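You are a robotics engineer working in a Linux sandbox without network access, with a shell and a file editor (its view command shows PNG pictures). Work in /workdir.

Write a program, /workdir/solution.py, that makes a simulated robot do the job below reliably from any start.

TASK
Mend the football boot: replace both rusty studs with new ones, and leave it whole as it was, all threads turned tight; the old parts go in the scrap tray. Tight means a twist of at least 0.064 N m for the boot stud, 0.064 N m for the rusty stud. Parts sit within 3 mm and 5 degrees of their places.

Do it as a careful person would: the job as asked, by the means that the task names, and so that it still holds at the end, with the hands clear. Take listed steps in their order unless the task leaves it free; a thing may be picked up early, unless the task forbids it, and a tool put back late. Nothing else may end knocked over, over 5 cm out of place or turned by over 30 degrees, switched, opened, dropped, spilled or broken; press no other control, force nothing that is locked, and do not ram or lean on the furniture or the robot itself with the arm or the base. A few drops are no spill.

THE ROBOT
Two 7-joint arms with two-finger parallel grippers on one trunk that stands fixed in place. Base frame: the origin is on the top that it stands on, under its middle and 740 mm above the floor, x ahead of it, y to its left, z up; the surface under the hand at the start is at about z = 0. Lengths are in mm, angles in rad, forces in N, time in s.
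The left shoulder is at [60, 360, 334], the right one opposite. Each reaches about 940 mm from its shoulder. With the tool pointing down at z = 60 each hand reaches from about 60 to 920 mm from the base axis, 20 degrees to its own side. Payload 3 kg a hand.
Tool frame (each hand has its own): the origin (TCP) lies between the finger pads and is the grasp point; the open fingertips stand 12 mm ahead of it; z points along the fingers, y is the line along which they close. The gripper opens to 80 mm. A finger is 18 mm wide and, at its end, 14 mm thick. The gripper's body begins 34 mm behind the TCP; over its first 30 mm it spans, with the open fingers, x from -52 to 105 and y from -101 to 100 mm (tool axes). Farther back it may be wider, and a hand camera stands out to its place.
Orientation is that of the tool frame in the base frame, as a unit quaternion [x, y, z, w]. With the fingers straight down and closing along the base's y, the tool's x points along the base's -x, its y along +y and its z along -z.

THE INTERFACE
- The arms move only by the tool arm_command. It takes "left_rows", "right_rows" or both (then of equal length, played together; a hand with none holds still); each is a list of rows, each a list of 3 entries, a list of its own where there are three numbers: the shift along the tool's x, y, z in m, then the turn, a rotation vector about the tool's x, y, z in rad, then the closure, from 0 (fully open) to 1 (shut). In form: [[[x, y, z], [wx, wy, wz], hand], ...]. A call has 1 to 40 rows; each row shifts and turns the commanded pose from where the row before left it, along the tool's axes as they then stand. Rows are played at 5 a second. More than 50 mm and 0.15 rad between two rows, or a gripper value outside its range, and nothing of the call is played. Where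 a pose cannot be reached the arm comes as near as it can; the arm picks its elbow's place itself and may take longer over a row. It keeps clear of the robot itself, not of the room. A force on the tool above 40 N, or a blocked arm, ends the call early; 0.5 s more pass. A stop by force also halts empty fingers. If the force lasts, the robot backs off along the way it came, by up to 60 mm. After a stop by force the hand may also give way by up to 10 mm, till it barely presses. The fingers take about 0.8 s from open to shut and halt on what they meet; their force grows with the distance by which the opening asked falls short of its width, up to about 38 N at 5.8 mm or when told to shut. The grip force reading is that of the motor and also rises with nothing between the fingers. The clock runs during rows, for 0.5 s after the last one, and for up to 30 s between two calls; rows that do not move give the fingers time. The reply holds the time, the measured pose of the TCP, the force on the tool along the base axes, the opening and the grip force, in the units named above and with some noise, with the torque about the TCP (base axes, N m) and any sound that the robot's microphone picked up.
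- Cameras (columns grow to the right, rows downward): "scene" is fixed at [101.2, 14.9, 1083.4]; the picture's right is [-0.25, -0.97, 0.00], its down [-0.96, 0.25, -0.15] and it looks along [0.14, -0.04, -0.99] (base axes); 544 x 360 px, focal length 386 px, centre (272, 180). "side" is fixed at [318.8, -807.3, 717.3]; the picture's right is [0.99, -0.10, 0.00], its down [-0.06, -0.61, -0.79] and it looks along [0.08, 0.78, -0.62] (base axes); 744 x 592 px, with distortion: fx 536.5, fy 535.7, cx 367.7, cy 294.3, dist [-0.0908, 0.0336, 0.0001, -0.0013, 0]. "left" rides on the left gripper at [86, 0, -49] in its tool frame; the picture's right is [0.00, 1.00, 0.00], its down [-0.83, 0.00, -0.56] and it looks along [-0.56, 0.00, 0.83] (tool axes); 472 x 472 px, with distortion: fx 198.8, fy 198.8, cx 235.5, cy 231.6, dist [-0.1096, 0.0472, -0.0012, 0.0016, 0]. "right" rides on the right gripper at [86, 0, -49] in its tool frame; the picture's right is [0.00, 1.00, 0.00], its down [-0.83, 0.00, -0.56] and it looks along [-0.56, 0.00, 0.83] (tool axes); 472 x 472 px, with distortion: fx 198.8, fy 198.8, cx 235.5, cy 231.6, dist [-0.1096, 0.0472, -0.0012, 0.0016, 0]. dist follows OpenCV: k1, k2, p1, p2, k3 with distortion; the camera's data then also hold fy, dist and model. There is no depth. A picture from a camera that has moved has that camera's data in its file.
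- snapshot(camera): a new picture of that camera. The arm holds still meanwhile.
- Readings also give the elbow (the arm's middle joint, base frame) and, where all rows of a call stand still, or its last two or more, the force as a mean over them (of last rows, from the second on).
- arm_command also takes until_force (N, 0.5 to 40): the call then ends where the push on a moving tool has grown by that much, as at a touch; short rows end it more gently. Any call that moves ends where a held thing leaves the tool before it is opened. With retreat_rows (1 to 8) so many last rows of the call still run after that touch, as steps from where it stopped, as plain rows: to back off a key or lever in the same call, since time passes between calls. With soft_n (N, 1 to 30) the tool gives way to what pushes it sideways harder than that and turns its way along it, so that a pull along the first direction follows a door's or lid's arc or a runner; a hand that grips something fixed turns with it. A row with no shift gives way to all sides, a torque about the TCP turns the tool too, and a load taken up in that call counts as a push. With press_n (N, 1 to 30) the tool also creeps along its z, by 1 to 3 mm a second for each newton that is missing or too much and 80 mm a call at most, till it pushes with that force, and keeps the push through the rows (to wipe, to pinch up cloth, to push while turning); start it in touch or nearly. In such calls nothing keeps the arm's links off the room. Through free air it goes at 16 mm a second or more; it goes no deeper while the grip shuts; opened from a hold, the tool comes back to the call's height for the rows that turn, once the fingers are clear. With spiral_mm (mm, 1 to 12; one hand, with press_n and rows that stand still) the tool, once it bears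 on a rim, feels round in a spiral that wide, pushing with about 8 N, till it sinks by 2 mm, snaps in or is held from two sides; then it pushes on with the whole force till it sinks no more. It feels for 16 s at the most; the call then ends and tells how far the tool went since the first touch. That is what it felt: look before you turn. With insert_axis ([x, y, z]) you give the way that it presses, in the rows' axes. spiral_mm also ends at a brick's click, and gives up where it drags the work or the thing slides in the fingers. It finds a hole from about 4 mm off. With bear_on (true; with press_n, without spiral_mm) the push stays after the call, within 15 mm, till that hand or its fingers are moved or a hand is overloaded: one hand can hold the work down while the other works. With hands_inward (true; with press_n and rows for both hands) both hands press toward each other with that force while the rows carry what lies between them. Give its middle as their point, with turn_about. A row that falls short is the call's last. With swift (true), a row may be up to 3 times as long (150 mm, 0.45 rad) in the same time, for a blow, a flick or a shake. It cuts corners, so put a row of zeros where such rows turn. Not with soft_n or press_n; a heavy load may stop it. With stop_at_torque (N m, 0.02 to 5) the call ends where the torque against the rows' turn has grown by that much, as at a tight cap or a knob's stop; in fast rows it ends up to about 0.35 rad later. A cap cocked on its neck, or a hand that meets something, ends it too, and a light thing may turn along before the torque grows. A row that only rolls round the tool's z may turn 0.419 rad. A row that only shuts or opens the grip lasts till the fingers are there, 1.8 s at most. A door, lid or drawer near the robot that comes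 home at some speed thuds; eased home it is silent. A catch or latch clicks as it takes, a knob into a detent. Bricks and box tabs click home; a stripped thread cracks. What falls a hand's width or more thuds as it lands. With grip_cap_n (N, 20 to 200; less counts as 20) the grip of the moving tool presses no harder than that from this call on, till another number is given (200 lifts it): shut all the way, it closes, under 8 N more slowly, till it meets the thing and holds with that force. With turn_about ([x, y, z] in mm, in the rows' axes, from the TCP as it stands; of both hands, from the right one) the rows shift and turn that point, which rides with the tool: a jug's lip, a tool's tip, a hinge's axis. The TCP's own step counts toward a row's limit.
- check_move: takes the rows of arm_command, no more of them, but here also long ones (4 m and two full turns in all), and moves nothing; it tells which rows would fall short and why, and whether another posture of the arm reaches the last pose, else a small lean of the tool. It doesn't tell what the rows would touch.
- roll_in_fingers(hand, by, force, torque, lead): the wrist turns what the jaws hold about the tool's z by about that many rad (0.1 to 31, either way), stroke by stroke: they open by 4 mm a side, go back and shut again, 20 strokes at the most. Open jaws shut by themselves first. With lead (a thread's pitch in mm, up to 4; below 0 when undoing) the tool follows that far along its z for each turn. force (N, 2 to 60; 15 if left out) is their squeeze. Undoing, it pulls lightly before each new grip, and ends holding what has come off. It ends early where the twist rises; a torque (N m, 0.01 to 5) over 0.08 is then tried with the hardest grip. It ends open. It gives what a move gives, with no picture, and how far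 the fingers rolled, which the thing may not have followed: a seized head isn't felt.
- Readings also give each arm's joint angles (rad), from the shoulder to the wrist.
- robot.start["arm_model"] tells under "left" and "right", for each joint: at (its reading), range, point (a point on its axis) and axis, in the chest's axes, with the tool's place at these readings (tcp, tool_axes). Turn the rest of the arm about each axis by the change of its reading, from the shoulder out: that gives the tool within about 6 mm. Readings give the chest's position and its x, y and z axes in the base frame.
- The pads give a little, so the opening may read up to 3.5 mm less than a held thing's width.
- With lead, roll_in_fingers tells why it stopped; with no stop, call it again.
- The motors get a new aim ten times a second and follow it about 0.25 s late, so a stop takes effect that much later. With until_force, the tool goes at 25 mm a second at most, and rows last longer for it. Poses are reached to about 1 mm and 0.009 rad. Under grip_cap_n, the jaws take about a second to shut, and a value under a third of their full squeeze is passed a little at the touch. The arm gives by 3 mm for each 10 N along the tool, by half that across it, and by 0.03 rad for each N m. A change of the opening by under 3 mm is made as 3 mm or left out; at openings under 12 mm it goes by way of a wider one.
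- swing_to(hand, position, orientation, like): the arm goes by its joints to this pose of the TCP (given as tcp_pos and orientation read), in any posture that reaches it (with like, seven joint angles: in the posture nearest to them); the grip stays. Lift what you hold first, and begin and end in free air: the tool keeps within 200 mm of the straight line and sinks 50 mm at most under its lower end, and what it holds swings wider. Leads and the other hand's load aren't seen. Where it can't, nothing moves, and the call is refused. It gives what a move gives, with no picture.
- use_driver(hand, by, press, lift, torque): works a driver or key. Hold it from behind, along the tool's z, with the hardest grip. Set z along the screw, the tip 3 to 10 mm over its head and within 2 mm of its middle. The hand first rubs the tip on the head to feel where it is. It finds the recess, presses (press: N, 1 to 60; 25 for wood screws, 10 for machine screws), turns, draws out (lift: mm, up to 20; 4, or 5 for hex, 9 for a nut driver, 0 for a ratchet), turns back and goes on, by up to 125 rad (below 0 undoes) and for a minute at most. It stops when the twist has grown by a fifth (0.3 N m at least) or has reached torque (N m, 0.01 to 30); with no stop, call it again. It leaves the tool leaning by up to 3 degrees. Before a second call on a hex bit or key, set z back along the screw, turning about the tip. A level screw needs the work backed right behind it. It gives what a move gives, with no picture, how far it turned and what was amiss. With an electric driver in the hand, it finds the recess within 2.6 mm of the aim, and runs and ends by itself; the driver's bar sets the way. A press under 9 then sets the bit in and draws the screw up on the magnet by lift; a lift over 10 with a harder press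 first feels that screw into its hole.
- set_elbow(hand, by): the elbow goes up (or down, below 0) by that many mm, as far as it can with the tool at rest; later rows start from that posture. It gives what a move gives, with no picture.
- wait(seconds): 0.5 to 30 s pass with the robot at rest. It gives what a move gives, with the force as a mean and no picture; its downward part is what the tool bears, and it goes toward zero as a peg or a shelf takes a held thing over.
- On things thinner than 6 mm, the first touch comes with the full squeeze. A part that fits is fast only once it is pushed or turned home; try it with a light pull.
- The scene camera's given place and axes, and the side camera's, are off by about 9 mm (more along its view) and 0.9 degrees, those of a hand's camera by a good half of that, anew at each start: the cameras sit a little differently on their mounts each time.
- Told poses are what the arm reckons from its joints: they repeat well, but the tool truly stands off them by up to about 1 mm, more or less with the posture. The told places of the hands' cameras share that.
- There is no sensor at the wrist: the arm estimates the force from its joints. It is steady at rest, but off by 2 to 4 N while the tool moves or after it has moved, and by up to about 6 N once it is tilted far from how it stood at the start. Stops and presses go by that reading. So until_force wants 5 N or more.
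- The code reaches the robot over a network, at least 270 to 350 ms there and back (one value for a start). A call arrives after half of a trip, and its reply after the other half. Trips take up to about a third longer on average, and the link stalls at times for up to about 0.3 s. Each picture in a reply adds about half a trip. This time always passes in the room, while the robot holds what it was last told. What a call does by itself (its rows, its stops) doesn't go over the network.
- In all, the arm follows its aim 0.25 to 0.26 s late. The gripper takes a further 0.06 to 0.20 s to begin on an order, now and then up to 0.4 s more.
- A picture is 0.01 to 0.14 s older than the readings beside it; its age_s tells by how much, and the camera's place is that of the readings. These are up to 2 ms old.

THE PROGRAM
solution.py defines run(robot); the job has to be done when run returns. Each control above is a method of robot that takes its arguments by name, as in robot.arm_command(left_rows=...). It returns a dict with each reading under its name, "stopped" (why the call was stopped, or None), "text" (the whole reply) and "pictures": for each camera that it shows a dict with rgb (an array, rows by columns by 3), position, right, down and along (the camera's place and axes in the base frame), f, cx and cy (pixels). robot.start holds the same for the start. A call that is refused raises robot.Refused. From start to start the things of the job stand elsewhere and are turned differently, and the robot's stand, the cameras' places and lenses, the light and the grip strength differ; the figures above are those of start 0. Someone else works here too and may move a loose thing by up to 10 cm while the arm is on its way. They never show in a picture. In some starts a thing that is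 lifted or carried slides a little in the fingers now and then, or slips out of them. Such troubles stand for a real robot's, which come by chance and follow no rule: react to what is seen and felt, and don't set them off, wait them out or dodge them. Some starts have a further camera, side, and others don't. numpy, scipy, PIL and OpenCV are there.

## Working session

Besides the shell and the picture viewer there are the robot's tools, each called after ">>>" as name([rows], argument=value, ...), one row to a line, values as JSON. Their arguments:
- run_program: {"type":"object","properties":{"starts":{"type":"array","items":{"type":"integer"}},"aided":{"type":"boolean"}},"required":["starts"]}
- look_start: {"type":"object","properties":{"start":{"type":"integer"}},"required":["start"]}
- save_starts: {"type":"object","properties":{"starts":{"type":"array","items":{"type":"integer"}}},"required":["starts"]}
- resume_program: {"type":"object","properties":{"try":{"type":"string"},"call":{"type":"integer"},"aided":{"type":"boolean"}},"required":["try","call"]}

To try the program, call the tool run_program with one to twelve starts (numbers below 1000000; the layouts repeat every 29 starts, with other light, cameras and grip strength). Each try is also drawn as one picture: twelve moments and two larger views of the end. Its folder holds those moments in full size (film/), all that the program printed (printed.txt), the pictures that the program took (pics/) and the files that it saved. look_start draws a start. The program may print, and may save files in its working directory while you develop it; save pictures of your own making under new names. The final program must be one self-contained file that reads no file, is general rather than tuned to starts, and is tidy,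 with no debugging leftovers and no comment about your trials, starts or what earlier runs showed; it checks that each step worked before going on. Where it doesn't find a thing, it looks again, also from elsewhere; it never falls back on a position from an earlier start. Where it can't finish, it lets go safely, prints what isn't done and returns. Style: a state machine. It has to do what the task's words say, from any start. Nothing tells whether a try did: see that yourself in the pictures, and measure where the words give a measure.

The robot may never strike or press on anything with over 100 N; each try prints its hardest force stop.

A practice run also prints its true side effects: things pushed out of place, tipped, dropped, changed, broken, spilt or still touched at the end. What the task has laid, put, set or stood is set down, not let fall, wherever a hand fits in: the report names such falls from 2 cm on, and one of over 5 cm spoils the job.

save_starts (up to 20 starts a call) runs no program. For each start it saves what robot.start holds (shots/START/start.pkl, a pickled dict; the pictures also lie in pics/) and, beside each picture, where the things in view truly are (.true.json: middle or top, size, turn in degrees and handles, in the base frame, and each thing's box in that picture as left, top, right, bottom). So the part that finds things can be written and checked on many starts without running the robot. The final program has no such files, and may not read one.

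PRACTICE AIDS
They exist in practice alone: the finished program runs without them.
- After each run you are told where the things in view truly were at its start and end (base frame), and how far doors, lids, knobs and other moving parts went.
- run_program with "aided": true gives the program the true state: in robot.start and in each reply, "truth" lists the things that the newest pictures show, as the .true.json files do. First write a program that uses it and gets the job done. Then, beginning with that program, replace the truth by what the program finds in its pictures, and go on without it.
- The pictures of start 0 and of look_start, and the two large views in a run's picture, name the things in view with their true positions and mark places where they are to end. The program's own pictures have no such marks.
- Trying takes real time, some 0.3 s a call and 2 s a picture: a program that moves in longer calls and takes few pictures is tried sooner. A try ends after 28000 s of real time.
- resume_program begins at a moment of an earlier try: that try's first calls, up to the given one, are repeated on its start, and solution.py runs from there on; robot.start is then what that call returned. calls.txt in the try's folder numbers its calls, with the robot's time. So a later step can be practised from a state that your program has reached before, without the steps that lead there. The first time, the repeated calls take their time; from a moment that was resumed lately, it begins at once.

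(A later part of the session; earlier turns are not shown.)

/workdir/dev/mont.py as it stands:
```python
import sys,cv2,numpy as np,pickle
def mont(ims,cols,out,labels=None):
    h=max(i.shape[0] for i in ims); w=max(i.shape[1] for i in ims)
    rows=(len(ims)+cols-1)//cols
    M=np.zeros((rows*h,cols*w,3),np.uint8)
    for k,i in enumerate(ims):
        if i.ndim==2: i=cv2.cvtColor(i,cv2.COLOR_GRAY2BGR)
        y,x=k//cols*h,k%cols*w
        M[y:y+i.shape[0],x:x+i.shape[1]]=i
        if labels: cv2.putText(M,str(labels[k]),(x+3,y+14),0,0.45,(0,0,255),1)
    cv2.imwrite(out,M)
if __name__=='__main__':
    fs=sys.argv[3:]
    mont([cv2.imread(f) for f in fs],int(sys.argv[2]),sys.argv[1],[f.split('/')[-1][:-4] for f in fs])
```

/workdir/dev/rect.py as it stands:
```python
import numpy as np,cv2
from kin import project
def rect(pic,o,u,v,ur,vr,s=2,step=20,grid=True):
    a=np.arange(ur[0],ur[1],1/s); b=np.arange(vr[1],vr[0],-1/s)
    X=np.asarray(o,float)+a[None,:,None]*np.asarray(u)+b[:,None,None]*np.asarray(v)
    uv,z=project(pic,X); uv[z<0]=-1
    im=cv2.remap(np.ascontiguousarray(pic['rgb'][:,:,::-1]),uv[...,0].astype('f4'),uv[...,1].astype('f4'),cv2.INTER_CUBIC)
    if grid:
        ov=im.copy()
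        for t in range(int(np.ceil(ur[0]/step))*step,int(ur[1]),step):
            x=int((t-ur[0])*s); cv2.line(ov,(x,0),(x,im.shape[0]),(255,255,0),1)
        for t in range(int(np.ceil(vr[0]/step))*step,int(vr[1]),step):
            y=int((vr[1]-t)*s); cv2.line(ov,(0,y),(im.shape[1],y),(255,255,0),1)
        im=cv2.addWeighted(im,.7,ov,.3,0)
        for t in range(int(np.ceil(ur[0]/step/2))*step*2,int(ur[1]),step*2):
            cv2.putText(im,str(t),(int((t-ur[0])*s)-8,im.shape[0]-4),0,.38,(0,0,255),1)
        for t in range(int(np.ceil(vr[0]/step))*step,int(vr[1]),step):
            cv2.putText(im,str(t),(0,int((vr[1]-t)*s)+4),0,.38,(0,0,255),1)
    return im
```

```bash
cd /workdir; cut -c1-260 runs/008_start0/printed.txt | sed 's/; the commanded.*//; s/ q \[.*//' | head -34;  python3 - <<'E'
import cv2,sys,glob
sys.path.insert(0,'dev')
from mont import mont
fs=sorted(glob.glob('runs/008_start0/pics/*right.png'))[-11:]
print(fs)
mont([cv2.resize(cv2.imread(f)[220:370,165:285],None,fx=2.6,fy=2.6,interpolation=cv2.INTER_CUBIC) for f in fs],6,'tmp/m.png',[f[-13:] for f in fs])
E
```

```text
    ['time: 203.1', 'fingers rolled: -15.708', 'strokes: 6', 'stopped: it has come off its thread and is still held'] [276.4, -73.7, 166.1] w 15.5 18.2 F [2.8, 1.6, -1.9] T [0.09, 0.24, -0.02] q7 -3.412
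move right [276.4 -73.7 191.1] err [ 0.  -0.5  0. ] 0.0 F [0.8, 2.3, -0.1] w 15.2 stop None
   truth [('rusty', [276.0, -74.0, 184.0], -49.0, 1, [172.0, 197.0])]
move right [276.4 -73.7 191.1] err [ 0.2  0.4 -0.1] 0.009 F [0.9, 0.4, -0.3] w 15.2 stop None
move right [276.4 -73.7 191.1] err [ 0.3 -0.3 -0.4] 0.004 F [1.8, 2.4, 1.4] w 15.2 stop None
   truth [('rusty', [277.0, -74.0, 185.0], 60.0, 1, [172.0, 198.0])]
move right [276.2 -73.6 168. ] err [-0.1  0.6  0.1] 0.006 F [0.8, 0.4, 2.4] w 15.2 stop None
move right [276.2 -73.6 168. ] err [-0.4 -0.5  0.3] 0.008 F [0.3, 1.8, 1.0] w 15.2 stop None
    ['time: 218.0'] [275.8, -74.1, 168.4] w 15.2 37.6 F [0.3, 1.9, 1.0] T [0.11, 0.02, -0.07] q7 0.71
move right [276.2 -73.6 158. ] err [-0.3 -0.1  3.3] 0.004 F [2.3, 3.1, 1.7] w 15.2 stop stopped in row 11 (right hand): the force on the tool changed by as much as was asked
    ['time: 222.4'] [275.9, -73.7, 161.3] w 15.2 38.0 F [2.5, 3.3, 1.4] T [-0.15, 0.08, -0.02] q7 0.702
   truth [('rusty', [276.0, -74.0, 154.0], 60.0, 0, [142.0, 167.0])]
move right [276.2 -73.6 168. ] err [ 0.4 -0.3  0.7] 0.005 F [1.5, 0.8, -1.0] w 15.2 stop None
move right [276.9 -73.6 168. ] err [-0.2 -0.4 -0.6] 0.008 F [3.0, 2.6, -1.2] w 15.2 stop None
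move right [276.9 -73.6 168. ] err [ 0.1  0.8 -0.7] 0.011 F [0.2, 2.2, 0.4] w 15.2 stop None
    ['time: 227.6'] [277.0, -72.9, 167.3] w 15.2 38.3 F [0.2, 2.2, 0.4] T [0.02, -0.13, 0.0] q7 0.688
move right [276.9 -73.6 158. ] err [-0.8 -0.2  3.8] 0.006 F [0.2, 0.6, 2.4] w 15.2 stop stopped in row 9 (right hand): the force on the tool changed by as much as was asked
    ['time: 231.7'] [276.1, -73.8, 161.8] w 15.2 37.9 F [-3.1, 1.7, 2.8] T [0.19, 0.01, 0.04] q7 0.7
   truth [('rusty', [276.0, -74.0, 154.0], 60.0, 0, [142.0, 167.0])]
move right [276.9 -73.6 168. ] err [ 1.4 -0.5  0.9] 0.004 F [1.6, 2.7, -0.4] w 15.2 stop None
move right [277.6 -73.6 168. ] err [-0.7 -0.3 -1. ] 0.003 F [2.9, 2.1, 0.5] w 15.2 stop None
move right [277.6 -73.6 168. ] err [0.6 0.  0.2] 0.005 F [2.3, 2.6, 1.0] w 15.2 stop None
    ['time: 236.8'] [278.1, -73.5, 168.1] w 15.2 38.4 F [2.2, 2.5, 0.9] T [-0.03, 0.21, -0.01] q7 0.703
move right [277.6 -73.6 158. ] err [0.9 0.4 4.7] 0.007 F [0.8, 4.8, 1.2] w 15.2 stop stopped in row 10 (right hand): the force on the tool changed by as much as was asked
    ['time: 241.0'] [278.6, -73.2, 162.7] w 15.2 37.6 F [0.7, 4.9, 1.3] T [-0.34, 0.1, 0.01] q7 0.702
   truth [('rusty', [278.0, -73.0, 156.0], 60.0, 0, [143.0, 168.0])]
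move right [277.6 -73.6 168. ] err [-0.7  0.2 -0.2] 0.007 F [1.5, 1.3, -0.1] w 15.2 stop None
move right [278.4 -73.6 168. ] err [ 0.  -0.4 -0.4] 0.003 F [0.0, 0.4, 1.3] w 15.2 stop None
move right [278.4 -73.6 168. ] err [0.2 0.8 0.8] 0.003 F [1.6, 2.2, 0.1] w 15.2 stop None
    ['time: 246.1'] [278.6, -72.8, 168.7] w 15.2 37.7 F [1.6, 2.3, 0.1] T [-0.08, 0.15, -0.09] q7 0.7
move right [278.4 -73.6 158. ] err [-0.5 -0.1  4.9] 0.005 F [1.4, 3.1, 1.9] w 15.2 stop stopped in row 9 (right hand): the force on the tool passed its limit at 40 N (the readings are from after the stop)
    ['time: 250.1', 'stops so far: 1, the hardest at 40 N'] [277.8, -73.7, 162.9] w 15.2 38.0 F [1.6, 4.0, 1.5] T [0.12, 0.11, 0.06] q7 0.707
   truth [('rusty', [276.0, -74.0, 154.0], 60.0, 0, [142.0, 167.0])]
move right [278.4 -73.6 168. ] err [ 0.2 -0.6 -0.1] 0.004 F [1.8, 3.0, -0.7] w 15.2 stop None
['runs/008_start0/pics/035_right.png', 'runs/008_start0/pics/038_right.png', 'runs/008_start0/pics/045_right.png', 'runs/008_start0/pics/053_right.png', 'runs/008_start0/pics/061_right.png', 'runs/008_start0/pics/068_right.png', 'runs/008_start0/pics/076_right.png', 'runs/008_start0/pics/083_right.png', 'runs/008_start0/pics/085_right.png', 'runs/008_start0/pics/089_right.png']
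```

View /workdir/tmp/m.png

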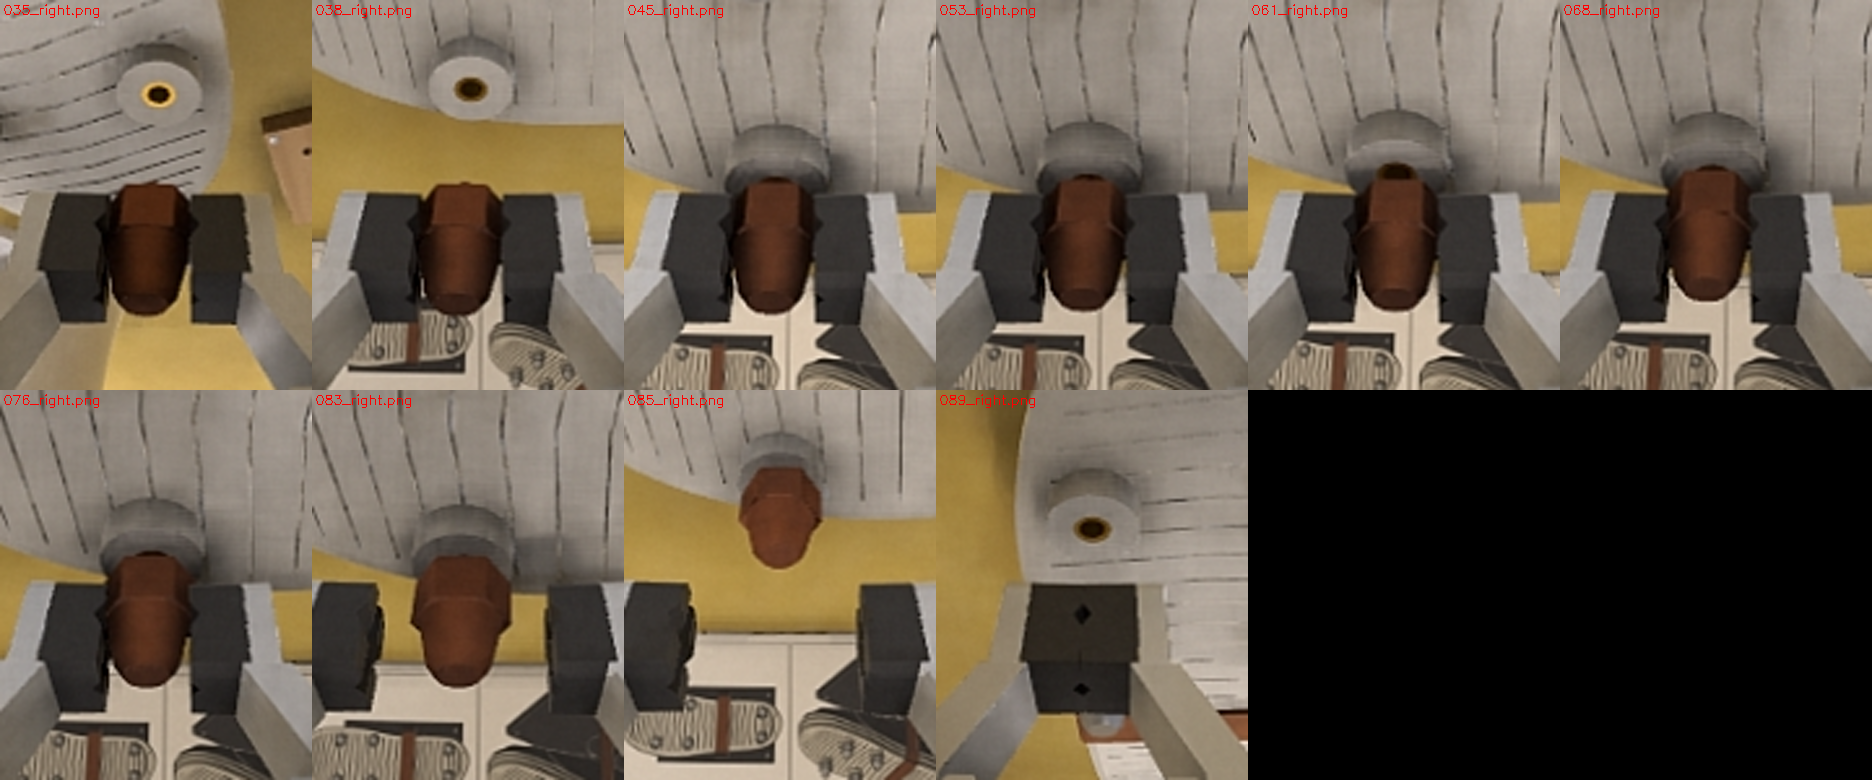

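```bash
cd /workdir; cat > tmp/t.py <<'E'
import sys; sys.path.insert(0,'dev')
from kin import *; import pickle,cv2
from mont import mont
from rect import rect
S=lambda i:pickle.load(open(f'shots/{i}/start.pkl','rb'))
ims=[rect(S(7)['pictures']['scene'],[0,0,0],[0,-1,0],[1,0,0],(-1000,1000),(-300,1000),s=.4,step=100),
rect(S(16)['pictures']['side'],[0,0,0],[0,-1,0],[1,0,0],(-1000,1000),(-500,800),s=.4,step=100)]
L=lambda r,i:pickle.load(open(f'runs/{r}_start0/s{i:02d}.pkl','rb'))
ims+=[rect(L('007',7)['pictures']['right'],[246,0,12],[0,-1,0],[1,0,0],(-200,200),(-130,130),s=2),
rect(L('005',1)['pictures']['right'],[0,0,16],[0,-1,0],[1,0,0],(200,440),(240,396),s=3.33,step=10)]
mont(ims,2,'tmp/m.png')
E
python3 tmp/t.py
```

```text
(no output)
```

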